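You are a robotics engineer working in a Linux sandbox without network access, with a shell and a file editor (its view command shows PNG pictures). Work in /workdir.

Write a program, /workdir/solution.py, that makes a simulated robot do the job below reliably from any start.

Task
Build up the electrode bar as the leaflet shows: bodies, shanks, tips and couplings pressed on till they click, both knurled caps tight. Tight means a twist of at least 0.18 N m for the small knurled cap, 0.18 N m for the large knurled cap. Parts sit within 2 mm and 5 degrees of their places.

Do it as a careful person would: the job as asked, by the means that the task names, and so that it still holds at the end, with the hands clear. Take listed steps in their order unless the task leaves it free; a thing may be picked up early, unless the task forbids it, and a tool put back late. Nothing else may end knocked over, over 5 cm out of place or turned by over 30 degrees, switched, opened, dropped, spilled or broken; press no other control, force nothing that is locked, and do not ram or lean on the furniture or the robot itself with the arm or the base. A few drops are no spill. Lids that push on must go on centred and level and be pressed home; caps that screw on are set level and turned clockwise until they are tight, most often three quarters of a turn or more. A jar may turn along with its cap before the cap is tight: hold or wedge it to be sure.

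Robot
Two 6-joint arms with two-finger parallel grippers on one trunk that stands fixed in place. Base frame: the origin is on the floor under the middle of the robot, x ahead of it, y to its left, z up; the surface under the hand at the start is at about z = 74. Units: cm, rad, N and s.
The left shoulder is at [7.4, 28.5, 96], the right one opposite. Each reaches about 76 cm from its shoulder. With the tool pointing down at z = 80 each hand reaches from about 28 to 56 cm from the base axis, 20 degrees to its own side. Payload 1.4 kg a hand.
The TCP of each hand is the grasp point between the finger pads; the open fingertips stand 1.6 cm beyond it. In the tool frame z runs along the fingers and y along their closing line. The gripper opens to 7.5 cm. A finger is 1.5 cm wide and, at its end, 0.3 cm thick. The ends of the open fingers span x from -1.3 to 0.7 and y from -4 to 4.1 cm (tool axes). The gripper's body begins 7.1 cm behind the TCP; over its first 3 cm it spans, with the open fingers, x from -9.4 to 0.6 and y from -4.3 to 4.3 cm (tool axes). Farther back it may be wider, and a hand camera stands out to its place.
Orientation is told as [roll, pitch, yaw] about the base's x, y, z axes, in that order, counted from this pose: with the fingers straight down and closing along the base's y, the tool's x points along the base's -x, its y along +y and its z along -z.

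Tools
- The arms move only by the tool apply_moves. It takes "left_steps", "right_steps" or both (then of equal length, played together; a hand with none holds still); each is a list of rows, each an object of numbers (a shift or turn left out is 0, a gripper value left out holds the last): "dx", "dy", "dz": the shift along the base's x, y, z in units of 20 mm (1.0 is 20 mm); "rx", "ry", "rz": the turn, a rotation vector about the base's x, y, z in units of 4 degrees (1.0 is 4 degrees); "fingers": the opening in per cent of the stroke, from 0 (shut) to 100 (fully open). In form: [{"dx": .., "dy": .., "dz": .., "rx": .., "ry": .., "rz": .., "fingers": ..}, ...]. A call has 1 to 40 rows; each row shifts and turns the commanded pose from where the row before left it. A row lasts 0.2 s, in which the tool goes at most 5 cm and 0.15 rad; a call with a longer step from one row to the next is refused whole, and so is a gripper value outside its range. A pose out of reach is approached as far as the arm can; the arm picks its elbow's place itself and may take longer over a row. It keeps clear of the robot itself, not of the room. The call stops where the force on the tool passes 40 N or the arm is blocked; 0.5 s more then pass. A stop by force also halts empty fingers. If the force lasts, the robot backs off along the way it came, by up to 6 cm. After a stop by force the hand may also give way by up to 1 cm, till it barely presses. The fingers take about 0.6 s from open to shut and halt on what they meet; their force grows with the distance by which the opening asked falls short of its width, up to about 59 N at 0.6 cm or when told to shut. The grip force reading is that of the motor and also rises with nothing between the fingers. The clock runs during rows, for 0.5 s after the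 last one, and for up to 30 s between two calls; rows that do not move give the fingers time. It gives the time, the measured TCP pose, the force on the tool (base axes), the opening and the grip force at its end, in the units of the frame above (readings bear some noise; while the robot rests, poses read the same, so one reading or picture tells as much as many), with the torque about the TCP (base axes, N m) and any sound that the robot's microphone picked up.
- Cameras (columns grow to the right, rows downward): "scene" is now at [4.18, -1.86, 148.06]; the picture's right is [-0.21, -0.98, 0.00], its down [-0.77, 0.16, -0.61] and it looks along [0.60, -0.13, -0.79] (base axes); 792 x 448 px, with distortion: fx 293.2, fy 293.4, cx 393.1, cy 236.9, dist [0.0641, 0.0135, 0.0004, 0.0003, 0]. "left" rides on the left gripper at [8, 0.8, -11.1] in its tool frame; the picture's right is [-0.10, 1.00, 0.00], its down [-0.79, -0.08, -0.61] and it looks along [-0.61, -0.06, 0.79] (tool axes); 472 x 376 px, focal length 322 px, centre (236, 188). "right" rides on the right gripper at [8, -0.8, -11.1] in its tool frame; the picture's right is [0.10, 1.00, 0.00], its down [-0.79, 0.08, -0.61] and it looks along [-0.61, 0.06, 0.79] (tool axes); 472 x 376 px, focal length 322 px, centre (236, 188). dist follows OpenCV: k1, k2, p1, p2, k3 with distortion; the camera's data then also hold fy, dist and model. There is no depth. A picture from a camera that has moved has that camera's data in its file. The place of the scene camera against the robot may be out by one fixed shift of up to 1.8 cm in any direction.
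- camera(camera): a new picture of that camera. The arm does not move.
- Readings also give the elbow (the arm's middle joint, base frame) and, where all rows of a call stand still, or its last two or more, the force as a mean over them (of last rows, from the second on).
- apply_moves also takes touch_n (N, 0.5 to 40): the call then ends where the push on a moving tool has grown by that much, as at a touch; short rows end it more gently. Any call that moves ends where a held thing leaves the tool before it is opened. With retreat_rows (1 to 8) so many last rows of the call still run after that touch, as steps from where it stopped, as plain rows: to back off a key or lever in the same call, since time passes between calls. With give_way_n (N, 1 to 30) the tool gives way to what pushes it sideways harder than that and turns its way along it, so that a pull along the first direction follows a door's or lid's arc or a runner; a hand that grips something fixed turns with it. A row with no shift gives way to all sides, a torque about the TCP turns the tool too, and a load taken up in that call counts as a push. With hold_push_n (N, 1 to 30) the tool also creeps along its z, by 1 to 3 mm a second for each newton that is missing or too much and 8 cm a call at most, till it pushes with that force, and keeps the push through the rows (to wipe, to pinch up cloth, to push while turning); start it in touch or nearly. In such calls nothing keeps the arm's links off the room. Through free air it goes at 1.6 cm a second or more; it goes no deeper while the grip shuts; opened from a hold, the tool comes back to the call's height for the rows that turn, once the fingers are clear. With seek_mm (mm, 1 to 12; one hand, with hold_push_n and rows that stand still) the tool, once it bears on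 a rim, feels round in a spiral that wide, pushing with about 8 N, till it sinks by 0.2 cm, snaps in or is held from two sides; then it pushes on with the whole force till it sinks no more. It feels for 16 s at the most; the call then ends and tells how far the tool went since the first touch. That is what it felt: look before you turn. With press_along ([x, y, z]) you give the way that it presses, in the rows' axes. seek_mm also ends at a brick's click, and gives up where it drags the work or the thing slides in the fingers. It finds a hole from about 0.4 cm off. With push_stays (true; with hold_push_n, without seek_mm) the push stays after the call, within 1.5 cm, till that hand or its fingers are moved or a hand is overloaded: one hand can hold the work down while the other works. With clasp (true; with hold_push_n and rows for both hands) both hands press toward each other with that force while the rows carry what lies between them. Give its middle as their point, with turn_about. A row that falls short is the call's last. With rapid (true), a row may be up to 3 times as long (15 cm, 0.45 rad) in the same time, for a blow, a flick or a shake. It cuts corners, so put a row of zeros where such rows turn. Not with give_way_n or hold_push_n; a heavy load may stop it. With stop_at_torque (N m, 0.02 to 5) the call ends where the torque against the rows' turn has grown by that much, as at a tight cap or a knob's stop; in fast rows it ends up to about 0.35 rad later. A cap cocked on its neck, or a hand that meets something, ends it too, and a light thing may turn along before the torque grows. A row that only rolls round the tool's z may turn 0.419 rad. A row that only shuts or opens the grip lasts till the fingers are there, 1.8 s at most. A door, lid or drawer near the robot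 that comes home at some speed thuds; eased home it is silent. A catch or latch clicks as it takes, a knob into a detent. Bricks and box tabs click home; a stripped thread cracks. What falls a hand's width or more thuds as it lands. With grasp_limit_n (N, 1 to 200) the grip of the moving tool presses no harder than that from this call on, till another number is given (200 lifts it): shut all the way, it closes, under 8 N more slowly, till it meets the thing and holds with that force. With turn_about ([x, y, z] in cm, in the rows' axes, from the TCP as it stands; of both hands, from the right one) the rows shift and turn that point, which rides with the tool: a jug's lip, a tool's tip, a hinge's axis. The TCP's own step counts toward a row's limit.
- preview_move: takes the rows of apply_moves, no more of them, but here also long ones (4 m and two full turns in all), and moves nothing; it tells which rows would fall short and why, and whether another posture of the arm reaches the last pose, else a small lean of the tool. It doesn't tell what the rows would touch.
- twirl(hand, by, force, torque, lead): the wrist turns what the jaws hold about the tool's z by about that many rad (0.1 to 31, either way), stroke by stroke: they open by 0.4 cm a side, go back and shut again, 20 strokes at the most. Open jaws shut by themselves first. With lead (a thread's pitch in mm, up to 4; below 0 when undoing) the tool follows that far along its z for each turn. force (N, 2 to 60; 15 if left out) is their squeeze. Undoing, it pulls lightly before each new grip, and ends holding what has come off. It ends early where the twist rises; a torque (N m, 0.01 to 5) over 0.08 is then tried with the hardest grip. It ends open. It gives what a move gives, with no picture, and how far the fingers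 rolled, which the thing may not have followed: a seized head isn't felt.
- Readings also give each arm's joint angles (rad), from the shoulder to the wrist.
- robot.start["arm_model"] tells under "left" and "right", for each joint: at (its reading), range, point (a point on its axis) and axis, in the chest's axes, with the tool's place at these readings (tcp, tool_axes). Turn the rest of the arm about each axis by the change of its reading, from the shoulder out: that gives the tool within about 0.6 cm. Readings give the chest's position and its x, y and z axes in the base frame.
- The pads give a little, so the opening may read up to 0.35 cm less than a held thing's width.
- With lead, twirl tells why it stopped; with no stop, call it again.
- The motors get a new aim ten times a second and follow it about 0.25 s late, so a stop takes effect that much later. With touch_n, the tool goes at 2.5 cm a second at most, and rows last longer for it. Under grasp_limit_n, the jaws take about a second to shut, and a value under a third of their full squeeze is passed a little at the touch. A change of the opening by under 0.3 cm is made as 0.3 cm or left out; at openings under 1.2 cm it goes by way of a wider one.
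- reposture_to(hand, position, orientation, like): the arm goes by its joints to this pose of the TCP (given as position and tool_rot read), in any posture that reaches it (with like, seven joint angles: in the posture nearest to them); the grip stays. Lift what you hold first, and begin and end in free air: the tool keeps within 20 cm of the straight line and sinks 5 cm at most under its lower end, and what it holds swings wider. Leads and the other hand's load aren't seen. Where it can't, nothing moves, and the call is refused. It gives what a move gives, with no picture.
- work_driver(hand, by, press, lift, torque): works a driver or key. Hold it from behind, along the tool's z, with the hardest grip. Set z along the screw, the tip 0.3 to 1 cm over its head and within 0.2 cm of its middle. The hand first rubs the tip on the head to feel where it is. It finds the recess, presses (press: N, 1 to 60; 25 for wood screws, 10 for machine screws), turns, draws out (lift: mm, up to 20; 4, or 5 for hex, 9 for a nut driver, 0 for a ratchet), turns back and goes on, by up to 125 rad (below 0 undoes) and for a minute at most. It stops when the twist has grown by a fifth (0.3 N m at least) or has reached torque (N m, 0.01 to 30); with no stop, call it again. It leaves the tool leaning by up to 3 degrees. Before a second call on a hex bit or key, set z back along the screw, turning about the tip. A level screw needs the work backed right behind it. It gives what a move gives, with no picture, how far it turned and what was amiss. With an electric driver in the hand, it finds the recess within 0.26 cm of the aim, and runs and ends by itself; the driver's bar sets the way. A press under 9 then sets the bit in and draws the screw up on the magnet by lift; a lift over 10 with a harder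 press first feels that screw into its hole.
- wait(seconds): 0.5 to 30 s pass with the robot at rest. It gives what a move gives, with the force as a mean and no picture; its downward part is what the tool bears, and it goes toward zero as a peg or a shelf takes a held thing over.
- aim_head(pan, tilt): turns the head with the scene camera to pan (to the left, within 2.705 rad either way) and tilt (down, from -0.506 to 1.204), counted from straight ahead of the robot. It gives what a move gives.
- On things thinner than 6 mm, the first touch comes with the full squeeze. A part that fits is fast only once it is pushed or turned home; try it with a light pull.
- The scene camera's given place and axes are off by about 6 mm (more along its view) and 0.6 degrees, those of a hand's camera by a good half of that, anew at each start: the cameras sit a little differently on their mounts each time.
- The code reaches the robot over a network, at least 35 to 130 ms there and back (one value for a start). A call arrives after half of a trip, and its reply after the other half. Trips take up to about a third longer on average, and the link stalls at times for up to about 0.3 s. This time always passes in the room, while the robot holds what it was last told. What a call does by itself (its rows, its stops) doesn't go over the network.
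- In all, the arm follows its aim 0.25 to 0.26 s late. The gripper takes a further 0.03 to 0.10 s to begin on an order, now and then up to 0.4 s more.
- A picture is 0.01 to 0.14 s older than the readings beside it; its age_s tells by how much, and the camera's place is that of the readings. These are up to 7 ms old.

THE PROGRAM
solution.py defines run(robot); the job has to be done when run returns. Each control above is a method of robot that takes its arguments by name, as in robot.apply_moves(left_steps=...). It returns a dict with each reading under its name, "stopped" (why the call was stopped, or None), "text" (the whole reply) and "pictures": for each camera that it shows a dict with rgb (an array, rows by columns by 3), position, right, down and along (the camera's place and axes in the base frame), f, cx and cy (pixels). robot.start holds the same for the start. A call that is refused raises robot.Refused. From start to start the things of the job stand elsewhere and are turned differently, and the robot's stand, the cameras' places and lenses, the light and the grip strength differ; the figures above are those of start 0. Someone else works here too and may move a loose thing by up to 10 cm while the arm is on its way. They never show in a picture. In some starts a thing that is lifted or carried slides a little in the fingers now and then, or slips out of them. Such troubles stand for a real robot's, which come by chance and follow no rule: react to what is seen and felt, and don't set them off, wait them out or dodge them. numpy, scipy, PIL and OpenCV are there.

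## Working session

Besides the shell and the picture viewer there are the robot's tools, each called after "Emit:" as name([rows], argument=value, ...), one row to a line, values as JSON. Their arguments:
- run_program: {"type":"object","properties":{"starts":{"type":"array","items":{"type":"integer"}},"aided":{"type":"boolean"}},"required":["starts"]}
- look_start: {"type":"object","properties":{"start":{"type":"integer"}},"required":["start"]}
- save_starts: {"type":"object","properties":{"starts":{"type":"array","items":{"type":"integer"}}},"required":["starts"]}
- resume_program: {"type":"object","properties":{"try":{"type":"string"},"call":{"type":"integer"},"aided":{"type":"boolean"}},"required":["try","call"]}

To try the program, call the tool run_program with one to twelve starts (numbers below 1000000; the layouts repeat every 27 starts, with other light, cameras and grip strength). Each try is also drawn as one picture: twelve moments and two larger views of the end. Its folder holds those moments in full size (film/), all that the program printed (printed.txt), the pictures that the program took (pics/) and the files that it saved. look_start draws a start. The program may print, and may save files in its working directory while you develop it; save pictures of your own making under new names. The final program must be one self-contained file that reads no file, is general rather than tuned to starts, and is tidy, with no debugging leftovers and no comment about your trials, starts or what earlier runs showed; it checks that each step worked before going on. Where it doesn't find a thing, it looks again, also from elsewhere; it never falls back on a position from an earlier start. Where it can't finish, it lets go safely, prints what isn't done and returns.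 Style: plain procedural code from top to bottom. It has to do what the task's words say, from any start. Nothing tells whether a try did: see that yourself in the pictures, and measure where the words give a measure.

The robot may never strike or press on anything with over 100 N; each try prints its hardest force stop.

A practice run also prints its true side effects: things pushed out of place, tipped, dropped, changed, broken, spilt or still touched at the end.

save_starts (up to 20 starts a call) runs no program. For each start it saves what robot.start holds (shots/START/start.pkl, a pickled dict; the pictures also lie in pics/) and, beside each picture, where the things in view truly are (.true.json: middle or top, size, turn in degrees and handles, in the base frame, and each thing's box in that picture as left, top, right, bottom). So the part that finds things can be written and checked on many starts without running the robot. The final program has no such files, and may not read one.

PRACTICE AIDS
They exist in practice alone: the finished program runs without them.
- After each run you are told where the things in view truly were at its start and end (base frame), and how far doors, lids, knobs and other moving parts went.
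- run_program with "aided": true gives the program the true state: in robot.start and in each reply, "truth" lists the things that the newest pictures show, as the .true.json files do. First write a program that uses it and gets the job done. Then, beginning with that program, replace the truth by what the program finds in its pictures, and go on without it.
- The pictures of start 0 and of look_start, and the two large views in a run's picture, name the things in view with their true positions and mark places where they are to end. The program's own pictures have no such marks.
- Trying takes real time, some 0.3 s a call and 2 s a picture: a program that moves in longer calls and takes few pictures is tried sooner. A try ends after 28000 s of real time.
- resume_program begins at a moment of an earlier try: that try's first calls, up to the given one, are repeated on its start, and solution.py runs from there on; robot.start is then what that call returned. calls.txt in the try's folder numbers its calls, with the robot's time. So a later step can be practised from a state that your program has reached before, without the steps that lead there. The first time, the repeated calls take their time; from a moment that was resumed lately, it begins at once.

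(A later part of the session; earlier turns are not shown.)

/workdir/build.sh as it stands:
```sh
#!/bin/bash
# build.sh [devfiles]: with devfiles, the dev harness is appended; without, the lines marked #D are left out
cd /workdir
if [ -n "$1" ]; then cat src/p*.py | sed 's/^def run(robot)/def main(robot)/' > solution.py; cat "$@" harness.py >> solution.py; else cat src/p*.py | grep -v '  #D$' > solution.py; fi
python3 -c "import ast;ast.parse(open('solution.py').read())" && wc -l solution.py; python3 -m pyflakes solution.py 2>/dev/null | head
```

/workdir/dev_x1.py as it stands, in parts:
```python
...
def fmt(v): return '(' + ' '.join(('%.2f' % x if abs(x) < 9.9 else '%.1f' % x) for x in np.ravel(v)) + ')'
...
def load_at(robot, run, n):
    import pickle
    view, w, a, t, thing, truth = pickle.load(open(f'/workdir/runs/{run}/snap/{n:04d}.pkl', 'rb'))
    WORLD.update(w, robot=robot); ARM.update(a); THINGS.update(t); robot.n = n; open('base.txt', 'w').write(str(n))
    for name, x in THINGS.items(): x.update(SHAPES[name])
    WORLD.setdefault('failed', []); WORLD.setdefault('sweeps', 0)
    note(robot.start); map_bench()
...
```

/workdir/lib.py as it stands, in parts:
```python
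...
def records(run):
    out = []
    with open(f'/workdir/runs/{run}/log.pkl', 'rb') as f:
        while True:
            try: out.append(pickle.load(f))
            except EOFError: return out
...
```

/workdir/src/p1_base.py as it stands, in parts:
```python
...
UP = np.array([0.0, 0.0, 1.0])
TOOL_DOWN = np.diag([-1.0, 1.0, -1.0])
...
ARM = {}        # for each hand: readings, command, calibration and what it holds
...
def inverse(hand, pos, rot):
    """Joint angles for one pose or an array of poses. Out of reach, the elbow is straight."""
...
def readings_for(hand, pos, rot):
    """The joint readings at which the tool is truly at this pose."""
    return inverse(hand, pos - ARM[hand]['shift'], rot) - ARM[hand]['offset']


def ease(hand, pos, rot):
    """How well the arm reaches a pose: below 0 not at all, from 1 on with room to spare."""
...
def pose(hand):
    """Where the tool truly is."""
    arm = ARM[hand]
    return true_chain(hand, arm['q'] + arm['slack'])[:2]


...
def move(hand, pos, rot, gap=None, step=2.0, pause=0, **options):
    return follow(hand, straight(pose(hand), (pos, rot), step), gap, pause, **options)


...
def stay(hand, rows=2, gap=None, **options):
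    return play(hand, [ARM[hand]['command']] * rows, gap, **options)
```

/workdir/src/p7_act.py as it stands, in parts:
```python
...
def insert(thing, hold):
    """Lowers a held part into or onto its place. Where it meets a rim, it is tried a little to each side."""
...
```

```bash
cd /workdir; cat src/p3_things.py
```

```text
# ---------------------------------------------------------------------------------------------- things

def turned_shape(colour, *pieces, dip=0.0):
    """A turned part. Each piece is a convex run of (height, radius) from the end that goes in first. Lying, its top may dip."""
    angles = np.arange(20) * np.pi / 10
    ring = np.stack([np.cos(angles), np.sin(angles), 0 * angles], -1) * 1.008
    radius = max(r for piece in pieces for _, r in piece)
    length = max(z for piece in pieces for z, _ in piece)
    lying = [(about(2, yaw) @ about(1, np.pi / 2 + dip), radius - dip / 3) for yaw in np.radians(np.arange(0, 360, 15))]
    return dict(colour=colour, radius=radius, length=length, middle=np.array([0, 0, length / 2]), extent=length,
                pieces=[np.vstack([ring * r + z * UP for z, r in piece]) for piece in pieces],
                drums=np.array([(piece[0][0], piece[-1][0], max(r for _, r in piece)) for piece in pieces]),
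                rests=[(np.eye(3), length / 2)] + lying)


def block_shape(colour, size, tilt, yaws):
    half = np.array(size) / 2
    corners = box_corners(-half, half)
    height = -(corners @ about(1, tilt).T)[:, 2].min()
    return dict(colour=colour, half=half, middle=np.zeros(3), extent=max(size), pieces=[corners],
                rests=[(about(2, yaw) @ about(1, tilt), height) for yaw in np.radians(yaws)])


def drum(low, high, radius):
    return [(low, radius - 0.05), (low + 0.05, radius), (high - 0.05, radius), (high, radius - 0.05)]


def body(r):
    return turned_shape('copper', drum(0, 1.6, 0.78), drum(1.6, 3.58, r), drum(3.58, 4.36, r - 0.35))


def pin(r):
    collar, point = [(1.6, r + 0.35), (1.82, r + 0.35)], [(1.82, r), (3.5, r), (4.17, 0.35 * r)]
    return turned_shape('ceramic', drum(0, 1.6, r), collar, point, dip=0.2)


def cap(r):
    return turned_shape('copper', [(0, r), (2.55, r), (2.8, r - 0.2)])


def shank(length):
    return turned_shape('copper', drum(0, 1.6, 0.78), drum(1.6, length - 1.05, 1.07), drum(length - 1.05, length, 0.7))


def coupling(colour):
    sleeve = [(1.35, 0.9), (1.43, 0.98), (3.4, 0.98), (3.55, 0.83)]
    return turned_shape(colour, drum(0, 1.35, 0.5), sleeve, drum(3.55, 3.98, 0.51), [(3.98, 0.5), (4.03, 0.55), (4.64, 0.55), (4.74, 0.45)])


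TIP = turned_shape('copper', [(0, 0.97), (1.6, 0.97), (1.85, 0.9), (2.14, 0.57), (2.28, 0.2)])
SHAPES = {'leaflet': block_shape('white', (0.3, 42.4, 30), 0.52, np.arange(-30, 31, 3)),
          'white holder': block_shape('white', (11.2, 12, 2.6), 0, np.arange(0, 180, 6)),
          'black holder': block_shape('dark', (10.4, 17, 2.8), 0, np.arange(0, 180, 6)),
          'small body': body(1.28), 'large body': body(1.67),
          'small bush': turned_shape('yellow', drum(0, 2.8, 0.68)), 'large bush': turned_shape('yellow', drum(0, 2.8, 0.88)),
          'small pin': pin(0.28), 'large pin': pin(0.47), 'small cap': cap(1.27), 'large cap': cap(1.67),
          'long tube': turned_shape('beige', drum(0, 7.8, 0.35)), 'short tube': turned_shape('beige', drum(0, 5.8, 0.35)),
          'long shank': shank(7.56), 'short shank': shank(5.56), 'first tip': TIP, 'second tip': TIP,
          'blue coupling': coupling('blue'), 'red coupling': coupling('red')}
HOLDERS = ('white holder', 'black holder')
FURNITURE = ('leaflet', *HOLDERS)
TUBE_HOLES = {'long tube': (-2.8, -6.0), 'short tube': (-2.8, 0.0)}
TUBE_FOOT, HOLDER_TOP = 0.6, 2.8

# The leaflet's order. For each part: its hole, the height of its foot on the bar, how far above
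# that it meets what it goes into or over, and how it is fastened.
STEPS = {'small body': ('SMALL', 2.6, (1.6,), 'press'), 'large body': ('LARGE', 2.6, (1.6,), 'press'),
         'small bush': ('SMALL', 5.2, (1.8,), None), 'large bush': ('LARGE', 5.2, (1.8,), None),
         'small pin': ('SMALL', 6.4, (1.6,), None), 'large pin': ('LARGE', 6.4, (1.6,), None),
         'small cap': ('SMALL', 6.7, (3.9,), 'screw'), 'large cap': ('LARGE', 6.7, (3.9,), 'screw'),
         'long tube': ('LONG', 1.3, (2.9, 1.3), None), 'short tube': ('SHORT', 1.3, (2.9, 1.3), None),
         'long shank': ('LONG', 2.6, (6.5, 1.6), 'press'), 'short shank': ('SHORT', 2.6, (4.5, 1.6), 'press'),
         'first tip': ('LONG', 9.2, (0.98,), 'press'), 'second tip': ('SHORT', 7.2, (0.98,), 'press'),
         'blue coupling': ('IN', 2.85, (1.35,), 'press'), 'red coupling': ('OUT', 2.85, (1.35,), 'press')}

THINGS = {}     # for each thing: its shape, its pose and its state (lost, loose, held, set, stuck or mounted)


def holder_of(thing):
    return next((hand for hand, arm in ARM.items() if arm['held'] == thing['name']), None)


def middle_of(thing):
    return thing['pos'] + thing['rot'] @ thing['middle']


def placed(thing, middle, rot, sunk=0.0):
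    """A copy of the thing at another pose. So much of its lower end is sunk out of sight."""
    return dict(thing, pos=middle - rot @ thing['middle'], rot=rot, sunk=sunk)


def pieces_of(thing):
    floor = [-np.inf, -np.inf, thing['sunk'] or -np.inf]
    return [thing['pos'] + np.maximum(piece, floor) @ thing['rot'].T for piece in thing['pieces']]


def stands(thing):
    """Whether the thing is one that stands on the bench rather than lies."""
    return not thing['name'].endswith(('body', 'tube', 'shank', 'coupling'))


def weight_of(thing):
    low, high, radius = thing['drums'].T
    return np.pi * radius ** 2 @ (high - low) * (0.065 if thing['colour'] == 'copper' else 0.02)


def seat_of(name, bar=None):
    """A copy of the part at its place on the bar."""
    hole, height, entries, _ = STEPS[name]
    pos, rot = compose(bar or WORLD['bar'], np.array([0, HOLES[hole][0], height]), np.eye(3))
    sunk = entries[0] if name.endswith(('bush', 'pin')) else max(BAR_TOP - height, 0.0)
    return dict(THINGS[name], pos=pos, rot=rot, sunk=sunk, entries=entries)


def bar_pieces():
    pos, rot = WORLD['bar']
    return [pos + box_corners((*-half, 0), (*half, top)) @ rot.T for half, top in ((BAR_HALF, BAR_TOP), (PLATE_HALF, PLATE_TOP))]


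def evidence(view, colour):
    """For each pixel, from -1 to 1: has it this colour? Colours are judged against the bench's."""
    if 'colours' not in view:
        log = np.log(view['image'] + 10)
        tones = np.stack([log[..., 0] - log[..., 1], log[..., 2] - log[..., 1], log[..., 1]], -1)
        grey = np.median(tones[arm_mask(view) > 0], axis=0)
        bench = (tones[..., 0] < grey[0] - 0.14) & (np.abs(tones[..., 1] - grey[1]) < 0.16) & (tones[..., 2] > 4.1)
        u, v, light = np.moveaxis(tones - (np.median(tones[bench], axis=0) if bench.sum() > 2000 else [-0.24, 0, 4.85]), -1, 0)
        size, hue = np.hypot(u, v), np.degrees(np.arctan2(v, u))

        def tint(low, high, least):
            return np.minimum(np.minimum(hue - low, high - hue) / 5, (size - least) / 0.12)

        neutral = (0.2 - np.hypot(np.maximum(u - 0.25, 0), v)) / 0.08
        olive = np.minimum(tint(-66, -30, 0.18), (0.7 - size) / 0.1)
        brass = np.minimum(tint(-75, -25, 0.33), 0.4)
        white = np.minimum(neutral, np.minimum((u - 0.12) / 0.06, (light + 0.2) / 0.25))
        pale = np.where(np.minimum(neutral, u - 0.12) > 0, light, -1.0).astype(np.float32)
        narrow = pale - cv2.morphologyEx(pale, cv2.MORPH_OPEN, np.ones((29, 29), np.uint8))
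        dark = np.minimum(neutral, np.minimum((2.5 * u - light - 0.65) / 0.2, (-0.12 - light) / 0.12))
        thin = cv2.morphologyEx(light.astype(np.float32), cv2.MORPH_BLACKHAT, cv2.getStructuringElement(cv2.MORPH_ELLIPSE, (17, 17)))
        thin = np.minimum(neutral + 0.5, (thin - np.maximum(0.4 * cv2.dilate(thin, np.ones((5, 5))), 0.2)) / 0.15)
        holder = THINGS['black holder']
        on_dark = grown(paint(np.zeros(u.shape, np.uint8), view, bar_pieces() + pieces_of(holder) * (holder['state'] != 'lost')), 3)
        view['colours'] = dict(
            ceramic=np.where(on_dark, thin, np.maximum(thin, dark)),
            beige=np.minimum(np.minimum(neutral, (u - 0.12) / 0.06), np.minimum((narrow - 0.2) / 0.15, (light + 0.6) / 0.25)),
            copper=np.max([tint(-54, -14, 0.36), olive, np.minimum(white, np.minimum((light - 0.4) / 0.1, 0.4))], axis=0),
            yellow=tint(-90, -54, 0.36), red=np.maximum(tint(-18, 12, 0.6), brass), blue=np.maximum(tint(70, 140, 0.22), brass),
            dark=dark, white=white,
            bench=np.minimum((0.14 - u) / 0.05, (0.14 - np.abs(v)) / 0.05))
    return np.clip(view['colours'][colour], -1, 1).astype(np.float32)


def behind_blocks(points, eye):
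    """Which points the bar or a holder hides."""
    boxes = [(WORLD['bar'], np.r_[-BAR_HALF, 0], np.r_[BAR_HALF, BAR_TOP])]
    boxes += [((box['pos'], box['rot']), -box['half'], box['half']) for box in map(THINGS.get, HOLDERS) if box['state'] != 'lost']
    return np.any([hidden_by_box((points - pos) @ rot, (eye - pos) @ rot, low, high) for (pos, rot), low, high in boxes], axis=0)


def clutter(view, thing):
    """The pixels where the thing can't be told from what else is known, and those where parts or blocks may hide it."""
    alike, parts, blocks = arm_mask(view), *np.zeros((2, *view['image'].shape[:2]), np.uint8)
    bar, plate = bar_pieces()
    paint(alike if thing['colour'] == 'copper' else blocks, view, [bar])
    if thing['colour'] == 'dark':
        alike |= paint(np.zeros_like(blocks), view, [plate]) & ~blocks
    for known in THINGS.values():
        if known['name'] != thing['name'] and known['state'] != 'lost':
            same = known['colour'] in (thing['colour'], 'white' if thing['colour'] in ('dark', 'beige') else '') or known['name'] == 'leaflet'
            paint(alike if same else blocks if known['name'] in HOLDERS else parts, view, pieces_of(known))
    return grown(alike, 2), grown(parts, 1), grown(blocks, 1)


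def outline(view, thing):
    """Points along the thing's outline in a picture, their pixels and their outward normals."""
    hulls = []
    for piece in pieces_of(thing):
        corners = piece[cv2.convexHull(project(view, piece).astype(np.float32), returnPoints=False).ravel()]
        pixels = project(view, corners)
        sides = np.roll(pixels, -1, 0) - pixels
        hulls.append((corners, pixels, unit(sides[:, ::-1] * [1, -1]), np.r_[0, np.cumsum(np.linalg.norm(sides, axis=1))]))
    spacing = max(2.0, sum(hull[3][-1] for hull in hulls) / 200)
    found = []
    for corners, _, normals, run in hulls:
        where = np.interp(np.arange(spacing / 2, run[-1], spacing), run, np.arange(len(run)))
        side = where.astype(int)
        points = corners[side] + (where % 1)[:, None] * (np.roll(corners, -1, 0) - corners)[side]
        pixels = project(view, points)
        beyond = pixels + 1.2 * normals[side]
        free = np.all([((beyond[:, None] - hull[1]) * hull[2]).sum(2).max(1) > 0 for hull in hulls], axis=0)
        found.append((points[free], pixels[free], normals[side][free]))
    return [np.concatenate(column) for column in zip(*found)]


def refine(thing, view, prior, reaches=(0.6, 0.4, 0.25, 0.15, 0.15), mask=None):
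    """Moves a copy of the thing till its outline fits. It gets the share of edges that agree, and that was in view."""
    thing, start = dict(thing, fit=0.0, seen=0.0), thing
    if not in_picture(view, middle_of(thing), thing['extent'] / 2):
        return thing
    image = 20 * evidence(view, thing['colour'])[..., None]
    if mask is None:
        alike, parts, blocks = clutter(view, thing)
        mask = alike | parts | blocks * (thing['colour'] not in ('ceramic', 'beige'))
    grain = max(0.08, thing['extent'] / 60)
    for reach in reaches:
        middle = middle_of(thing)
        points, pixels, normals = outline(view, thing)
        seen = unmasked(mask, pixels) & ('half' in thing or ~behind_blocks(points, view['pos']))
        if seen.sum() < 8:
            return dict(start, fit=0.0, seen=0.0)
        scale = max(1.0, grain * view['f'] / np.linalg.norm(middle - view['pos']))
        shifts, strengths = find_edges(image, pixels[seen], normals[seen], round(scale * reach / 0.08), -np.ones((seen.sum(), 1)))
        slopes = edge_slopes(view, points[seen], normals[seen], middle)
        step, information, fit = robust_step(slopes / scale, shifts / scale, strengths, reach / 0.08, prior, change_of(start, thing))
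        thing = dict(changed(thing, step), fit=fit, seen=seen.mean(), information=information)
    return thing


def sharpen(thing, view, prior, start, mask):
    """Fits a thing that is nearly right to the picture's plain edges, which are finer than those of its colour."""
    for reach in (4, 3, 2, 2):
        points, pixels, normals = outline(view, thing)
        seen = unmasked(mask, pixels) & ~behind_blocks(points, view['pos'])
        if seen.sum() < 8:
            return dict(thing, fit=0.0, seen=0.0)
        shifts, strengths = find_edges(view['image'], pixels[seen], normals[seen], reach, np.zeros((seen.sum(), 3)))
        slopes = edge_slopes(view, points[seen], normals[seen], middle_of(thing))
        step, _, fit = robust_step(slopes, shifts, strengths, reach, prior, change_of(start, thing))
        thing = dict(changed(thing, step), fit=fit, seen=seen.mean())
    return thing


def change_of(thing, moved):
    return np.r_[middle_of(moved) - middle_of(thing), turn_vector(moved['rot'] @ thing['rot'].T)]


def changed(thing, step):
    return placed(thing, middle_of(thing) + step[:3], turn(step[3:]) @ thing['rot'], thing['sunk'])


def in_picture(view, point, radius=0.0):
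    depth = (point - view['pos']) @ view['rot'][:, 2]
    return depth > 5 and (np.abs(project(view, point) - view['centre']) < view['centre'] + radius * view['f'] / depth).all()


def resting_prior(thing, height):
    """How freely a thing at rest may differ from its guessed pose, given how well its height is known."""
    tilt = 0.005 if thing['rot'][2, 2] > 0.8 and not thing['sunk'] else height / 4
    return spread(2, 2, height, tilt, tilt, 0.3)


def weighed(view, thing):
    """The evidence for the thing, without what else is known."""
    alike, parts, blocks = clutter(view, thing)
    image = evidence(view, thing['colour'])
    return np.where(parts | blocks, np.maximum(image, 0), image) * (alike == 0)


def in_reach(points, distance):
    return (points[..., 0] > 22) & (np.hypot(points[..., 0] - 6, np.abs(points[..., 1]) - 30) < distance)


def seeds(view, image, thing, height):
    """The places on the bench where patches of the picture could be the thing."""
    patches = cv2.morphologyEx((image > 0.45).astype(np.uint8), cv2.MORPH_CLOSE, np.ones((3, 3), np.uint8))
    count, labels, stats, _ = cv2.connectedComponentsWithStats(patches)
    depth = cv2.blur(patches.astype(np.float32), (2 * int(thing['extent']) + 3,) * 2)
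    for label in np.flatnonzero(stats[:, 4] > 12)[1:]:
        rows, columns = np.nonzero(labels == label)
        weights = depth[rows, columns] ** 4
        place = at_height(view, np.array([columns @ weights, rows @ weights]) / weights.sum(), height)
        area = stats[label, 4] * (np.linalg.norm(place - view['pos']) / view['f']) ** 2
        if 0.03 < area / thing['extent'] ** 2 < 8 and in_reach(place, 90 if 'half' in thing else 74):
            yield place


def best_rest(thing, seed, views, images):
    """The thing in that resting pose near a seed in which it covers most evidence. That area is its merit."""
    cell = max(0.2, thing['extent'] / 30)
    shift, half = 14, int(0.65 * thing['extent'] / cell) + 6
    grid = np.stack(np.meshgrid(*[np.arange(-half - shift, half + shift + 1) * cell] * 2, [0.0]), -1)[:, :, 0] + seed
    maps = []
    for view, image in zip(views, images):
        if in_picture(view, seed):
            pixels = project(view, grid)
            maps.append((view, sample(image, pixels) * unmasked(np.zeros(image.shape), pixels)))
    maps = sorted(maps, key=lambda pair: -np.abs(pair[1][half:-half, half:-half]).sum())[:3]
    best = dict(thing, merit=0.0)
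    for rot, height in thing['rests'] if maps else ():
        usual = (rot[2, 2] > 0.8) == stands(thing) and 'tube' not in thing['name']
        if not (usual or thing['upset']):
            continue
        guess, score = placed(thing, np.r_[seed[:2], TABLE + height], rot), 0
        for view, flat in maps:
            stencil, down = np.zeros((8 * half + 4,) * 2, np.uint8), view['pos'][2] - seed[2]
            for piece in pieces_of(guess):
                cast = view['pos'] + (piece - view['pos']) * down / np.maximum(view['pos'][2] - piece[:, 2:], 1) - seed
                cv2.fillConvexPoly(stencil, cv2.convexHull(np.rint(32 * (cast[:, :2] / cell + half) + 12).astype(np.int32)), 255, shift=3)
            stencil = cv2.resize(stencil, None, fx=0.25, fy=0.25, interpolation=cv2.INTER_AREA).astype(np.float32) / 255
            cover = cv2.matchTemplate(flat, stencil, cv2.TM_CCORR)
            score = score + (0.9 * cv2.dilate(cover, np.ones((3, 3))) + 0.1 * cover) * cell ** 2 * down / np.linalg.norm(view['pos'] - seed) / len(maps)
        score *= 1 if usual else 0.7
        row, column = np.unravel_index(np.argmax(score), score.shape)
        if score[row, column] > best['merit']:
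            best = dict(guess, merit=score[row, column], pos=guess['pos'] + cell * np.array([column - shift, row - shift, 0]))
    return dict(best, fit=None)


def fuse(thing, views, height):
    """Fits a thing at rest in each picture, and weighs the results."""
    matrix, vector, fits = resting_prior(thing, height), np.zeros(6), [(0.0, 1e-3)]
    for view in views:
        found = refine(thing, view, resting_prior(thing, min(height, 0.15)))
        fits.append((found['fit'], found['seen']))
        if found['fit'] > 0.45 and found['seen'] > 0.3:
            ray = np.r_[middle_of(found) - view['pos'], 0, 0, 0]
            noise = np.diag([(0.006 * np.linalg.norm(ray)) ** 2] * 3 + [0.01 ** 2] * 3) + np.outer(ray, ray) * 0.06 ** 2
            weight = np.linalg.inv(np.linalg.inv(found['information'] + spread(9, 9, 9, 2, 2, 2)) + noise)
            matrix, vector = matrix + weight, vector + weight @ change_of(thing, found)
    fit, seen = np.transpose(fits)
    return dict(changed(thing, np.linalg.solve(matrix, vector)), fit=fit @ seen ** 2 / (seen @ seen), seen=seen.max())


def near_blocks(points):
    """Whether any of these points is over or beside the bar's plate or a holder."""
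    areas = [(WORLD['bar'], PLATE_HALF)] + [((THINGS[name]['pos'], THINGS[name]['rot']), THINGS[name]['half'][:2]) for name in HOLDERS]
    return any((np.abs(((points - pos) @ rot)[..., :2]) < half + 0.8).all(-1).any() for (pos, rot), half in areas)


def settle(thing, views):
    """Refines a thing that was just found. It may lie on a block, and either way round."""
    along = thing['pos'] + np.outer(np.linspace(0, 2, 5), thing['rot'] @ thing['middle'])
    height = 0.5 if 'drums' in thing and not thing['sunk'] and near_blocks(along) else 0.05
    found = dict(fuse(thing, views, height), lead=1.0)
    if len(thing['pieces']) > 1 and abs(thing['rot'][2, 2]) < 0.5:
        back = fuse(placed(found, middle_of(found), found['rot'] @ about(0, np.pi)), views, height)
        found = dict(back if back['fit'] > found['fit'] else found, lead=abs(back['fit'] - found['fit']))
    return found


def in_holder(tubes):
    """The tubes in their holes of the black holder, which may stand either way round."""
    holder = THINGS['black holder']
    for tube, way in product(tubes, (1, -1) if holder['state'] != 'lost' else ()):
        foot = np.r_[holder['pos'][:2] + way * holder['rot'][:2, :2] @ TUBE_HOLES[tube['name']], TABLE + TUBE_FOOT]
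        yield dict(tube, pos=foot, rot=np.eye(3), sunk=HOLDER_TOP - TUBE_FOOT, merit=50.0, fit=None)


def standing(pins, views, images):
    """The pins at the places where most pictures show a thin, dark upright."""
    votes = weights = 0
    for view, image in zip(views, images):
        image = cv2.dilate(image, np.ones((3, 3)))
        for level in np.arange(0.9, 4.2, 0.6):
            places = bench_grid(TABLE + level, 0.3)
            vote = laid_out(view, image, places) * (np.linalg.norm(places - view['pos'], axis=-1) < 50)
            votes, weights = votes + vote, weights + np.abs(vote)
    votes = cv2.blur(votes / (weights + 6), (2, 2)) * in_reach(places, 74)
    ring = cv2.circle(np.zeros((11, 11), np.uint8), (5, 5), 5, 1)
    votes -= 0.7 * cv2.dilate(votes, ring)
    for _ in range(6):
        best = np.unravel_index(np.argmax(votes), votes.shape)
        for pin, foot in product(pins, (0, PLATE_TOP) if near_blocks(places[best]) else (0,)):
            yield dict(pin, pos=np.r_[places[best][:2], TABLE + foot], rot=np.eye(3), sunk=0.0, merit=5 * votes[best], fit=None)
        votes[np.linalg.norm(places - places[best], axis=-1) < 2] = -1


def search(names, views):
    """Looks for lost things in these pictures, the plainest first."""
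    for colour in dict.fromkeys(THINGS[name]['colour'] for name in names):
        guesses = {}
        while lost := [THINGS[name] for name in names if THINGS[name]['state'] == 'lost' and THINGS[name]['colour'] == colour]:
            images = [weighed(view, lost[0]) for view in views]
            height = TABLE + lost[0]['rests'][-1][1]
            for guess in in_holder(lost) if colour == 'beige' else standing(lost, views, images) if colour == 'ceramic' else ():
                guesses.setdefault((guess['name'], *guess['pos']), guess)
            for place in [place for view, image in zip(views, images) for place in seeds(view, image, lost[0], height)]:
                for thing in lost:
                    if all(np.linalg.norm(place - key[1:]) > 1.8 for key in guesses if key[0] == thing['name']):
                        guesses[(thing['name'], *place)] = best_rest(thing, place, views, images)
            while guesses:
                key = max(guesses, key=lambda key: guesses[key]['merit'])
                found = guesses[key]
                if found['merit'] <= 0.2 or found['fit'] is not None:
                    break
                found = settle(found, views)
                guesses[key] = dict(found, merit=found['merit'] * found['fit'] ** 2 * (found['fit'] > 0.5 and found['seen'] > 0.4))
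            if not guesses or found['merit'] <= 0.2:
                break
            THINGS[found['name']].update(found, state='loose', examined=False)
            guesses = {key: guess for key, guess in guesses.items() if key[0] != found['name']
                       and np.linalg.norm(middle_of(guess) - middle_of(found)) > (guess['extent'] + found['extent']) / 2 + 1}
```

```bash
cd /workdir; cat dev_x1.py harness.py tr.py dig.py calls.py dev_m.py; grep -n "^def " src/p2_cam.py lib.py
```

```text
def save(tag):
    import pickle
    pickle.dump((WORLD['robot'].n, {k: v for k, v in WORLD.items() if k not in ('robot', 'heights')}, ARM, THINGS), open(f"state_{tag.replace(' ', '_')}.pkl", 'wb')); open('saved.txt', 'a').write(f"{tag} {WORLD['robot'].n}\n")
def load(robot, path):
    import pickle
    n, w, a, t = pickle.load(open(path, 'rb')); WORLD.update(w, robot=robot); ARM.update(a); THINGS.update(t); robot.n = n; open('base.txt', 'w').write(str(n))
    for name, thing in THINGS.items(): thing.update(SHAPES[name])
    for name in STEPS:
        if THINGS[name]['state'] in ('mounted', 'set'): THINGS[name].update(seat_of(name))
    WORLD.setdefault('clicks', 0); WORLD.setdefault('popped', False); WORLD.setdefault('failed', []); WORLD.setdefault('sweeps', 0); note(robot.start); map_bench()
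def fmt(v): return '(' + ' '.join(('%.2f' % x if abs(x) < 9.9 else '%.1f' % x) for x in np.ravel(v)) + ')'
def show(hand, tag, target=None):
    p, r = pose(hand); a = ARM[hand]
    print(f"  #{WORLD['robot'].n}", tag, fmt(p) if target is None else 'err ' + fmt(p - target[0]) + ' %.1fdeg' % np.degrees(np.linalg.norm(turn_vector(r @ target[1].T))), 'gap', a['gap'])
def true_of(name):
    w = name.split()
    return [t for t in WORLD['robot'].truth or [] if t['name'].split()[-1] == w[-1] and (w[-1] == 'tip' or t['name'].split()[0] == w[0])]
def off_truth(thing):
    c = true_of(thing['name']); m = middle_of(thing)
    if not c: return ''
    u = min(c, key=lambda u: np.linalg.norm(u['centre'] - m))
    return 'T[%s t%.0f/%d]' % (' '.join('%.2f' % x for x in m - u['centre']), np.degrees(angle_between(thing['rot'][:, 2], UP)), u['tilt'])
def snap(view, thing, half=4.0, size=240):
    import os
    os.makedirs('snap', exist_ok=True)
    m = middle_of(thing); c = project(view, m); r = max(half, .7 * thing['extent']) * view['f'] / np.linalg.norm(m - view['pos']); k = size / (2 * r)
    M = np.array([[-k, 0, size / 2 + k * c[0]], [0, -k, size / 2 + k * c[1]]])
    im = cv2.warpAffine(np.clip(view['image'], 0, 255).astype(np.uint8), M, (size, size), flags=cv2.INTER_CUBIC)
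    for p in outline(view, thing)[1]: cv2.circle(im, tuple(int(round(x)) for x in M @ np.r_[p, 1]), 0, (255, 0, 255), 1)
    cv2.imwrite('snap/%04d.png' % WORLD['robot'].n, im[..., ::-1])
    import pickle
    pickle.dump(({k: v for k, v in view.items() if k not in ('image', 'colours')}, {k: v for k, v in WORLD.items() if k not in ('robot', 'heights')}, ARM, THINGS, thing, WORLD['robot'].truth), open('snap/%04d.pkl' % WORLD['robot'].n, 'wb'))
    return '#%d' % WORLD['robot'].n
def described(leg):
    def d(h): return '%s s%.0f l%.1f c%.1f yaw%.0f' % (h['hand'][0], np.degrees(h['grasp']['slant']), h['grasp']['level'], h['cost'], np.degrees(np.arctan2(-h['tool'][1][1, 0], -h['tool'][1][0, 0])))
    return '%.1f %s -> %s %s' % (leg['cost'], d(leg['pick']), d(leg['drop']), '' if leg['place'] is None else fmt(middle_of(leg['place'])))
def report():
    for h, a in ARM.items(): print(h, len(a['sightings']), fmt(np.degrees(a['offset'])), fmt(a['shift']), fmt(a['mount'][0]))
    print('bar', fmt(WORLD['bar'][0]), fmt(np.degrees(turn_vector(WORLD['bar'][1]))), 'lost', lost_things())
def x_do(names):
    for name in names:
        print('==', name, 't', WORLD['robot'].t)
        mount(THINGS[name])
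        save(name)
def force_command(hand, q, F, point, M=np.zeros(3)):
    pos, rot, points, axes = true_chain(hand, q)
    tau = np.cross(axes, point - points) @ np.asarray(F, float) / 100 + axes @ M
    return forward(hand, q + tau / JOINT_STIFFNESS)
def load_at(robot, run, n):
    import pickle
    view, w, a, t, thing, truth = pickle.load(open(f'/workdir/runs/{run}/snap/{n:04d}.pkl', 'rb'))
    WORLD.update(w, robot=robot); ARM.update(a); THINGS.update(t); robot.n = n; open('base.txt', 'w').write(str(n))
    for name, x in THINGS.items(): x.update(SHAPES[name])
    WORLD.setdefault('failed', []); WORLD.setdefault('sweeps', 0)
    note(robot.start); map_bench()
def final():
    if 'bar' not in WORLD: return
    view = photograph('scene'); save('end')
    print('== end t', WORLD['robot'].t, 'clicks', WORLD['clicks'])
    for name in STEPS: print('  end', name, off_truth(seat_of(name)))


def run(robot):
    import sys, pickle, time, traceback
    np.set_printoptions(precision=2, suppress=True, linewidth=200)
    real = sys.stdout; sys.stdout = open('out.txt', 'w', buffering=1); t0 = time.time()
    f = open('log.pkl', 'wb'); pickle.dump(('start', {}, robot.start), f)
    class Proxy:
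        Refused = robot.Refused; start = robot.start; n = 0; truth = robot.start.get('truth'); t = 0
        def __getattr__(s, name):
            def g(**k):
                r = getattr(robot, name)(**k); s.n += 1
                pickle.dump((name, k, r), f); f.flush()
                if r.get('truth'): s.truth = r['truth']
                s.t = r.get('time', s.t)
                ex = [l for l in r['text'].split('\n') if not l.startswith(('time', 'left_', 'right_', 'chest', 'head', 'left joints', 'right joints', 'taken', 'stops so far'))]
                if ex: print(f'   !! #{s.n} t={s.t}', name, {a: b for a, b in k.items() if 'steps' not in a}, ex)
                return r
            return g
    try:
        main(Proxy())
    except Exception:
        print(traceback.format_exc()); print('CRASH', file=real)
    print('real', round(time.time() - t0), 'cpu', round(time.process_time())); sys.stdout = real
# tr.py run starts...: troubles only
import sys,re,glob,os
run=sys.argv[1]
for d in sorted(glob.glob(f'/workdir/runs/{run}_start*'),key=lambda d:int(d.split('start')[1])):
    if len(sys.argv)>2 and d.split('start')[1] not in sys.argv[2:]: continue
    L=open(d+'/out.txt').read().split('\n'); part=''; out=[]; pecks={}
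    for l in L:
        if l.startswith('=='): part=' '.join(l.split()[1:3])
        if l.startswith('  peck'): pecks[part]=pecks.get(part,0)+1
        if re.search(r'TROUBLE|Stopped|Error|parked|Not done|is built|thud|pop|crack|review lost',l):
            s=re.sub(r"apply_moves \{.*?\} |TROUBLE |the ",'',l.strip())[:95]
            if s.startswith('Not done'): s=s[:28]
            k=re.sub(r'[\d.#]+','',s)
            if out and out[-1][0]==k: out[-1][2]+=1
            else: out.append([k,s,1])
    print(os.path.basename(d),L[-2][:30],'pecks',' '.join(str(n) for n in pecks.values()))
    for k,s,n in out: print('    ',s,'x%d'%n if n>1 else '')
# compact digest of dev output: dig.py run [regex of sections] [-v]
import sys, re
run = sys.argv[1]; want = sys.argv[2] if len(sys.argv) > 2 else '.'; verbose = '-v' in sys.argv
lines = open(f'/workdir/runs/{run}/out.txt').read().split('\n')
on = True; pecks = []; out = []
def flush():
    global pecks
    if pecks:
        for e in dict.fromkeys(p[0] for p in pecks):
            ps = [p for p in pecks if p[0] == e]
            out.append(f'  pecks@{e} n={len(ps)} last {ps[-1][1]} h ' + ' '.join(p[2] for p in ps))
    pecks = []
for l in lines:
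    if l.startswith('=='): flush(); on = re.search(want, l) is not None
    if not on and not re.search('Trace|Error|GAVE', l): continue
    m = re.match(r'  peck (\S+) (\(.*?\)) from .* to \(\S+ \S+ (\S+)\)', l)
    if m: pecks.append(m.groups()); continue
    if 'heard' not in l: flush()
    if not verbose and re.match(r'  (held|take \d|seat|#\d+ (shut|down)|lever|press \d|stroke|plan \S+ . sinf)|    twist', l): continue
    out.append(re.sub(r"apply_moves \{.*?\} ", '', l)[:170])
flush(); print('\n'.join(out))
import sys; sys.path.insert(0,'/workdir')
from lib import *
run,a,b=sys.argv[1],int(sys.argv[2]),int(sys.argv[3])
R=records(run); base=int(open(f'/workdir/runs/{run}/base.txt').read()) if os.path.exists(f'/workdir/runs/{run}/base.txt') else 0
for i in range(a,b+1):
    n,k,r=R[i-base]
    h=[a for a in k if 'steps' in a]
    if not h: print(i,n,k); continue
    s=h[0][:-6]; rows=k[h[0]]
    print(i,s[0],len(rows),fmt([2*sum(x[d] for x in rows) for d in ('dx','dy','dz')]),fmt(r[s+'_position']),fmt(np.degrees(r[s+'_tool_rot'])),'F',fmt(r[s+'_force']),'M',fmt(r[s+'_moment']),r[s+'_finger_gap'],(r['stopped'] or '')[:30])
def main(robot):
    load(robot, '/workdir/runs/028_start11/state_second_tip.pkl')
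    x_do(['blue coupling', 'red coupling'])
    for hand in ARM: clear_away(hand)
    final()
src/p2_cam.py:9:def nominal_mount(hand):
src/p2_cam.py:16:def make_view(name, picture):
src/p2_cam.py:27:def place_view(view):
src/p2_cam.py:38:def photograph(name):
src/p2_cam.py:42:def project(view, points):
src/p2_cam.py:51:def at_height(view, pixels, height):
src/p2_cam.py:61:def sample(image, pixels):
src/p2_cam.py:67:def unmasked(mask, pixels):
src/p2_cam.py:74:def paint(mask, view, pieces, value=1):
src/p2_cam.py:84:def grown(mask, pixels):
src/p2_cam.py:88:def framed(mask):
src/p2_cam.py:93:def box_corners(low, high):
src/p2_cam.py:97:def hand_pieces(gap, with_camera):
src/p2_cam.py:112:def arm_mask(view, margin=2):
src/p2_cam.py:125:def edge_normals(view, points, along, outward):
src/p2_cam.py:132:def find_edges(image, pixels, normals, reach, polarity):
src/p2_cam.py:147:def edge_slopes(view, points, normals, pivot):
src/p2_cam.py:155:def robust_step(slopes, shifts, strengths, reach, prior, so_far):
src/p2_cam.py:166:def spread(*sigmas):
src/p2_cam.py:170:def fit_mount(hand, views):
src/p2_cam.py:219:def bar_edge_table():
src/p2_cam.py:248:def hidden_by_box(points, eye, low, high):
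src/p2_cam.py:255:def copper_evidence(view):
src/p2_cam.py:261:def camera_on_bar(view):
src/p2_cam.py:267:def aim_at_bar(camera, mask):
src/p2_cam.py:280:def fit_bar(camera, mask, reaches, prior):
src/p2_cam.py:299:def bench_grid(height, cell):
src/p2_cam.py:304:def laid_out(view, channel, places):
src/p2_cam.py:310:def best_rectangle(evidence, places, half, yaws):
src/p2_cam.py:324:def find_bar(view):
src/p2_cam.py:337:def calibrate():
src/p2_cam.py:377:def sight_bar(view, mask):
lib.py:7:def records(run):
lib.py:13:def reset(start):
lib.py:19:def layout(n):
lib.py:24:def montage(tiles, cols, path):
lib.py:29:def replay_survey(run, hands=('right', 'left')):
lib.py:44:def part_axis(t):
lib.py:47:def fresh_things():
lib.py:50:def short_name(n):
lib.py:53:def drawn(view, things=None, k=1):
lib.py:60:def compare(truth):
lib.py:66:def replay006(n, skip=1):
lib.py:80:def true_thing(t):
lib.py:85:def closeup(view, thing, half=4.0, size=200, ev=False):
lib.py:95:def load_snap(run, n):
lib.py:107:def with_bar(view, camera, k=2, things=()):
lib.py:113:def survey_views(run):
lib.py:135:def all_truth(run, upto=None):
lib.py:140:def load_state(run, tag):
lib.py:145:def plan_view(thing, half=12, k=2, size=300):
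```

```bash
cd /workdir; sed -n 125,168p src/p2_cam.py
```

```text
def edge_normals(view, points, along, outward):
    """Where edge points lie in the picture, and their outward normals there."""
    pixels = project(view, points)
    normals = unit((project(view, points + 0.01 * along) - pixels)[:, ::-1] * [1, -1])
    return pixels, normals * np.sign(((project(view, points + 0.01 * outward) - pixels) * normals).sum(1))[:, None]


def find_edges(image, pixels, normals, reach, polarity):
    """How far along each normal the best edge lies, and its strength. The colour must change by the polarity."""
    offsets = np.arange(-reach - 1, reach + 1.01, 0.5)
    line = pixels[:, None] + offsets[:, None] * normals[:, None]
    aside = (normals[:, ::-1] * [1, -1])[:, None]
    profile = (sample(image, line) + sample(image, line + aside) + sample(image, line - aside)) / 3
    change, offsets = profile[:, 2:] - profile[:, :-2], offsets[1:-1]
    size = np.linalg.norm(change, axis=2) * ((change * polarity[:, None]).sum(2) >= 0)
    peaks = np.zeros_like(size)
    peaks[:, 1:-1] = size[:, 1:-1] * (size[:, 1:-1] >= size[:, 2:]) * (size[:, 1:-1] > size[:, :-2])
    best = np.argmax(np.minimum(peaks, 25) * np.exp(-(offsets / reach) ** 2), 1).clip(1, len(offsets) - 2)
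    a, b, c = (size[np.arange(len(best)), best + i] for i in (-1, 0, 1))
    return offsets[best] + 0.25 * np.clip((a - c) / np.minimum(a - 2 * b + c, -1e-3), -1, 1), peaks[np.arange(len(best)), best]


def edge_slopes(view, points, normals, pivot):
    """How far edge points move along their normals as they are shifted, or turned about the pivot."""
    local = (points - view['pos']) @ view['rot']
    depth = local[:, 2:]
    slope = np.hstack([normals, -(normals * local[:, :2]).sum(1, keepdims=True) / depth]) * view['f'] / depth @ view['rot'].T
    return np.hstack([slope, np.cross(points - pivot, slope)])


def robust_step(slopes, shifts, strengths, reach, prior, so_far):
    """The change of the unknowns that suits most edges, its information matrix and the share of edges that agree."""
    step = np.zeros(slopes.shape[1])
    trust = np.minimum(strengths / 12, 1) * (strengths > 3)
    for scale in np.maximum(np.array([0.5, 0.3, 0.15, 0.15]) * reach, 0.5):
        weights = 0.2 * trust / (1 + ((shifts - slopes @ step) / scale) ** 2) ** 2 / scale ** 2
        information = slopes.T @ (slopes * weights[:, None])
        step = np.linalg.solve(information + prior, slopes.T @ (weights * shifts) - prior @ so_far)
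    return step, information, np.mean((np.abs(shifts - slopes @ step) < 0.9) & (strengths > 3))


def spread(*sigmas):
    return np.diag(1 / np.array(sigmas, float) ** 2)
```

```bash
cd /workdir; sed -n '/== large bush/,/== small pin/p' runs/028_start7/out.txt | grep -v held | cut -c1-150 | head -40
```

```text
== large bush t 356.4
  examine (46.9 -26.6 75.4) fit 0.97 seen 1.00 lead 1.00 T[-0.27 0.01 -0.00 t0/0] #247
  plan 2.8 r s20 l2.0 c0.1 yaw40 -> r s20 l2.0 c2.7 yaw30 
  take 1.00 1.00 (-0.07 -0.08 -0.07) T[-0.34 -0.07 -0.08 t0/0] #250
  #254 shut 1.76 err (0.01 0.05 -0.10) 0.3deg gap 1.65
  plan 5.0 r sinf l0.0 c0.1 yaw-10 -> r sinf l0.0 c0.1 yaw0 (51.0 -18.0 75.4)
  #261 down err (0.15 0.16 -0.28) 0.4deg gap 1.65
  examine (51.2 -17.9 75.4) fit 1.00 seen 1.00 lead 1.00 T[-0.21 -0.06 0.00 t0/0] #267
  plan 2.8 r s20 l2.0 c0.1 yaw60 -> r s20 l2.0 c2.7 yaw30 
  take 1.00 1.00 (-0.09 0.02 -0.02) T[-0.30 -0.04 -0.02 t0/0] #270
  #274 shut 1.76 err (0.08 0.03 -0.22) 0.3deg gap 1.65
  plan 5.0 r sinf l0.0 c0.1 yaw-70 -> r sinf l0.0 c0.1 yaw0 (51.0 -18.0 75.4)
  #282 down err (-0.08 0.04 -0.25) 0.2deg gap 1.65
  examine (50.8 -18.0 75.4) fit 1.00 seen 1.00 lead 1.00 T[-0.25 -0.02 -0.00 t0/0] #288
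  plan 2.8 r s20 l2.0 c0.1 yaw-10 -> r s20 l2.0 c2.7 yaw30 
  take 1.00 1.00 (-0.03 0.06 0.04) T[-0.28 0.04 0.04 t0/0] #291
  #296 shut 1.76 err (-0.01 0.07 -0.10) 0.1deg gap 1.68
  plan 5.0 r sinf l0.0 c0.1 yaw-70 -> r sinf l0.0 c0.1 yaw0 (51.0 -18.0 75.4)
  #303 down err (-0.17 0.01 -0.25) 0.3deg gap 1.68
  examine (50.8 -18.1 75.4) fit 1.00 seen 1.00 lead 1.00 T[-0.21 -0.06 0.00 t0/0] #309
  plan 2.8 r s20 l2.0 c0.1 yaw30 -> r s20 l2.0 c2.7 yaw30 
  take 1.00 1.00 (-0.14 0.03 -0.01) T[-0.35 -0.04 -0.01 t0/0] #313
  #317 shut 1.76 err (-0.00 0.00 -0.11) 0.2deg gap 1.68
  plan 2.9 r sinf l0.0 c0.1 yaw-70 -> r sinf l0.0 c2.9 yaw20 
  seat (0.04 0.03 0.01) (-0.09 -0.01)
  peck 1.8 (0.04 0.03) from (0.01 0.04 2.37) to (0.11 0.10 1.73) F (4.20 2.40 5.00)
  peck 1.8 (-0.12 -0.03) from (0.03 -0.00 2.16) to (0.10 0.11 1.66) F (4.10 1.80 2.80)
  peck 1.8 (0.20 0.09) from (-0.03 0.01 2.18) to (-0.09 -0.04 1.65) F (3.90 2.90 5.20)
  peck 1.8 (-0.09 0.14) from (0.13 0.09 2.60) to (0.06 0.02 1.68) F (3.70 2.70 4.90)
  peck 1.8 (0.01 -0.14) from (-0.26 -0.10 1.89) to (0.01 0.10 1.60) F (1.30 1.40 3.60)
  peck 1.8 (0.07 0.20) from (0.10 0.12 2.61) to (-0.02 0.02 1.69) F (2.90 2.20 4.10)
  peck 1.8 (0.17 -0.08) from (-0.05 -0.05 2.15) to (-0.08 -0.07 1.57) F (-0.80 -0.30 2.90)
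  peck 1.8 (-0.25 0.08) from (-0.02 0.04 2.33) to (-0.05 0.03 1.69) F (3.30 3.00 5.40)
  peck 1.8 (-0.15 -0.20) from (0.03 -0.02 2.32) to (-0.12 -0.12 1.70) F (4.90 3.40 4.90)
  peck 1.8 (0.23 0.26) from (0.11 0.06 2.88) to (0.14 0.06 1.68) F (3.20 2.10 4.90)
  peck 1.8 (0.33 -0.03) from (0.18 0.07 2.75) to (0.19 0.07 1.68) F (-3.80 -2.70 2.50)
  peck 1.8 (-0.28 -0.09) from (-0.25 -0.18 2.03) to (-0.27 -0.15 1.68) F (-0.60 0.00 4.00)
  peck 1.8 (0.36 0.14) from (0.19 0.18 2.86) to (-0.02 0.06 1.69) F (4.10 2.50 5.30)
  peck 1.8 (-0.06 0.31) from (-0.06 -0.07 2.11) to (-0.03 -0.04 1.75) F (4.70 3.30 2.60)
  peck 1.8 (0.14 -0.25) from (-0.03 0.01 2.39) to (0.06 0.03 1.68) F (6.40 4.70 5.20)
```

```bash
cd /workdir; cat > tmp/q.py <<'E'
import sys; sys.path.insert(0,'/workdir')
from lib import *
run,a,b=sys.argv[1],int(sys.argv[2]),int(sys.argv[3])
R=records(run)
for i in range(a,b+1):
    n,k,r=R[i]
    h=[a for a in k if 'steps' in a]
    if not h: print(i,n); continue
    s=h[0][:-6]; rows=k[h[0]]
    rot = Rotation.from_euler('xyz', r[s + '_tool_rot']).as_matrix() @ TOOL_DOWN
    q=inverse(s,np.array(r[s+'_position']),rot)
    print(i,s[0],len(rows),fmt([2*sum(x[d] for x in rows) for d in ('dx','dy','dz')]),fmt(r[s+'_position']),fmt(np.degrees(q)-np.round(np.degrees(inverse(s,np.array(R[a][2][s+'_position']),Rotation.from_euler('xyz', R[a][2][s + '_tool_rot']).as_matrix() @ TOOL_DOWN)))))
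E
python3 tmp/q.py 028_start7 323 356
```

```text
323 r 2 (0.02 -0.01 -0.71) (52.2 1.31 84.9) (-0.28 0.31 0.22 -0.42 -0.24 0.17)
324 r 2 (0.28 -0.32 0.02) (52.3 1.14 84.8) (-0.43 -0.32 1.71 -1.54 -0.05 0.36)
325 r 2 (-0.08 0.06 -0.48) (52.4 1.23 85.0) (-0.43 0.19 0.40 -0.86 -0.06 0.34)
326 r 8 (0.03 0.02 -1.35) (52.5 1.34 84.3) (-0.35 -0.04 2.38 -2.96 -0.02 0.36)
327 r 2 (-0.04 0.22 1.76) (52.5 1.46 85.1) (-0.31 0.72 -0.94 -0.42 -0.05 0.30)
328 camera
329 r 2 (-0.30 -0.12 0.05) (52.1 1.23 84.6) (-0.28 0.28 1.02 -0.96 -0.12 0.25)
330 r 2 (0.00 0.02 0.19) (52.2 1.26 84.8) (-0.30 -0.57 2.33 -2.00 -0.13 0.37)
331 r 7 (-0.07 -0.05 -2.00) (52.2 1.37 84.3) (-0.22 -1.60 5.61 -5.06 -0.14 0.37)
332 r 2 (0.20 0.11 1.93) (52.4 1.48 85.3) (-0.21 -1.14 2.49 -2.61 -0.08 0.30)
333 camera
334 r 2 (0.26 -0.23 -0.66) (52.6 1.45 85.0) (-0.41 0.90 -0.95 -0.67 -0.17 0.20)
335 r 2 (-0.11 -0.17 0.27) (52.5 1.27 84.9) (-0.49 1.14 -1.37 0.21 -0.22 0.38)
336 r 2 (0.22 0.02 0.27) (52.6 1.18 84.8) (-0.61 0.80 -0.34 -0.71 -0.15 0.45)
337 r 7 (-0.23 0.13 -2.14) (52.5 1.25 84.2) (-0.45 0.76 0.89 -1.75 -0.12 0.24)
338 r 2 (-0.02 0.22 2.01) (52.5 1.40 85.1) (-0.34 1.65 -2.85 1.27 -0.18 0.26)
339 camera
340 r 2 (-0.33 0.29 0.14) (52.0 1.50 84.5) (0.00 0.29 1.09 -1.09 -0.18 0.51)
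341 r 2 (0.40 -0.50 0.21) (52.4 1.43 85.1) (-0.23 0.20 0.11 -0.80 0.06 0.55)
342 r 2 (-0.11 -0.01 -0.08) (52.3 1.33 84.9) (-0.40 0.08 0.81 -1.22 -0.33 0.53)
343 r 2 (-0.09 0.06 0.03) (52.1 1.30 84.9) (-0.22 -0.29 1.45 -1.24 -0.03 0.46)
344 r 2 (0.07 0.16 -0.22) (52.3 1.49 85.2) (-0.13 -0.24 0.79 -1.16 0.02 0.46)
345 r 9 (-0.27 -0.20 -2.22) (52.2 1.40 84.3) (-0.19 -1.55 5.49 -5.03 -0.12 0.24)
346 r 2 (0.19 0.32 2.39) (52.2 1.52 85.5) (-0.08 -1.77 3.23 -2.74 -0.13 0.31)
347 camera
348 r 2 (0.08 -0.52 -0.66) (52.2 1.27 84.9) (-0.34 -0.95 2.78 -2.30 -0.28 0.36)
349 r 2 (0.17 -0.25 0.02) (52.5 1.03 85.0) (-0.70 -0.19 1.13 -1.24 -0.34 0.25)
350 r 2 (-0.06 0.17 0.53) (52.2 1.11 84.6) (-0.44 -0.29 2.04 -1.68 -0.17 0.28)
351 r 2 (0.13 0.09 0.40) (52.4 1.05 85.1) (-0.59 -0.68 1.72 -1.46 -0.17 0.23)
352 r 2 (-0.20 -0.15 -0.94) (52.0 1.05 84.5) (-0.38 -0.62 2.97 -2.12 -0.12 -0.01)
353 r 6 (0.20 -0.11 -1.51) (52.4 1.04 84.2) (-0.63 -0.72 3.96 -3.79 -0.15 0.28)
354 r 2 (-0.23 0.56 2.09) (52.2 1.21 85.0) (-0.39 -0.92 2.43 -1.97 -0.20 0.41)
355 camera
356 r 2 (-0.16 0.35 -0.60) (52.3 1.69 85.0) (-0.03 0.95 -1.24 -0.04 -0.13 0.71)
```

```bash
cd /workdir; ls runs/028_start7/snap | grep pkl | sed -n 45,60p | tr '\n' ' '; cat > dev_m.py <<'E'
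def main(robot):
    load_at(robot, '028_start7', 328)
    hand = 'right'; arm = ARM[hand]
    p0, r0 = pose(hand); p0 = p0 + 0.8 * UP
    print(fmt(np.degrees(arm['q'])), ease(hand, p0, r0))
    rng = np.random.default_rng(1)
    for step, pause in ((0.8, 1), (0.1, 1), (0.8, 6)):
        print('step', step, pause)
        for i in range(5):
            p = p0 + rng.uniform(-.3, .3, 3)
            move(hand, p, r0, step=step, pause=pause)
            line = [fmt(pose(hand)[0] - p)]
            for j in range(4):
                stay(hand, 1); line.append(fmt(pose(hand)[0] - p))
            print(' '.join(line), fmt(np.degrees(arm['q'] + arm['slack'] - readings_for(hand, p, r0))))
E
./build.sh dev_x1.py dev_m.py
```

```text
0363.pkl 0371.pkl 0378.pkl 0386.pkl 0394.pkl 0402.pkl 0410.pkl 0418.pkl 0426.pkl 0431.pkl 0438.pkl 0444.pkl 0452.pkl 0460.pkl 0467.pkl 0475.pkl 2136 solution.py
```

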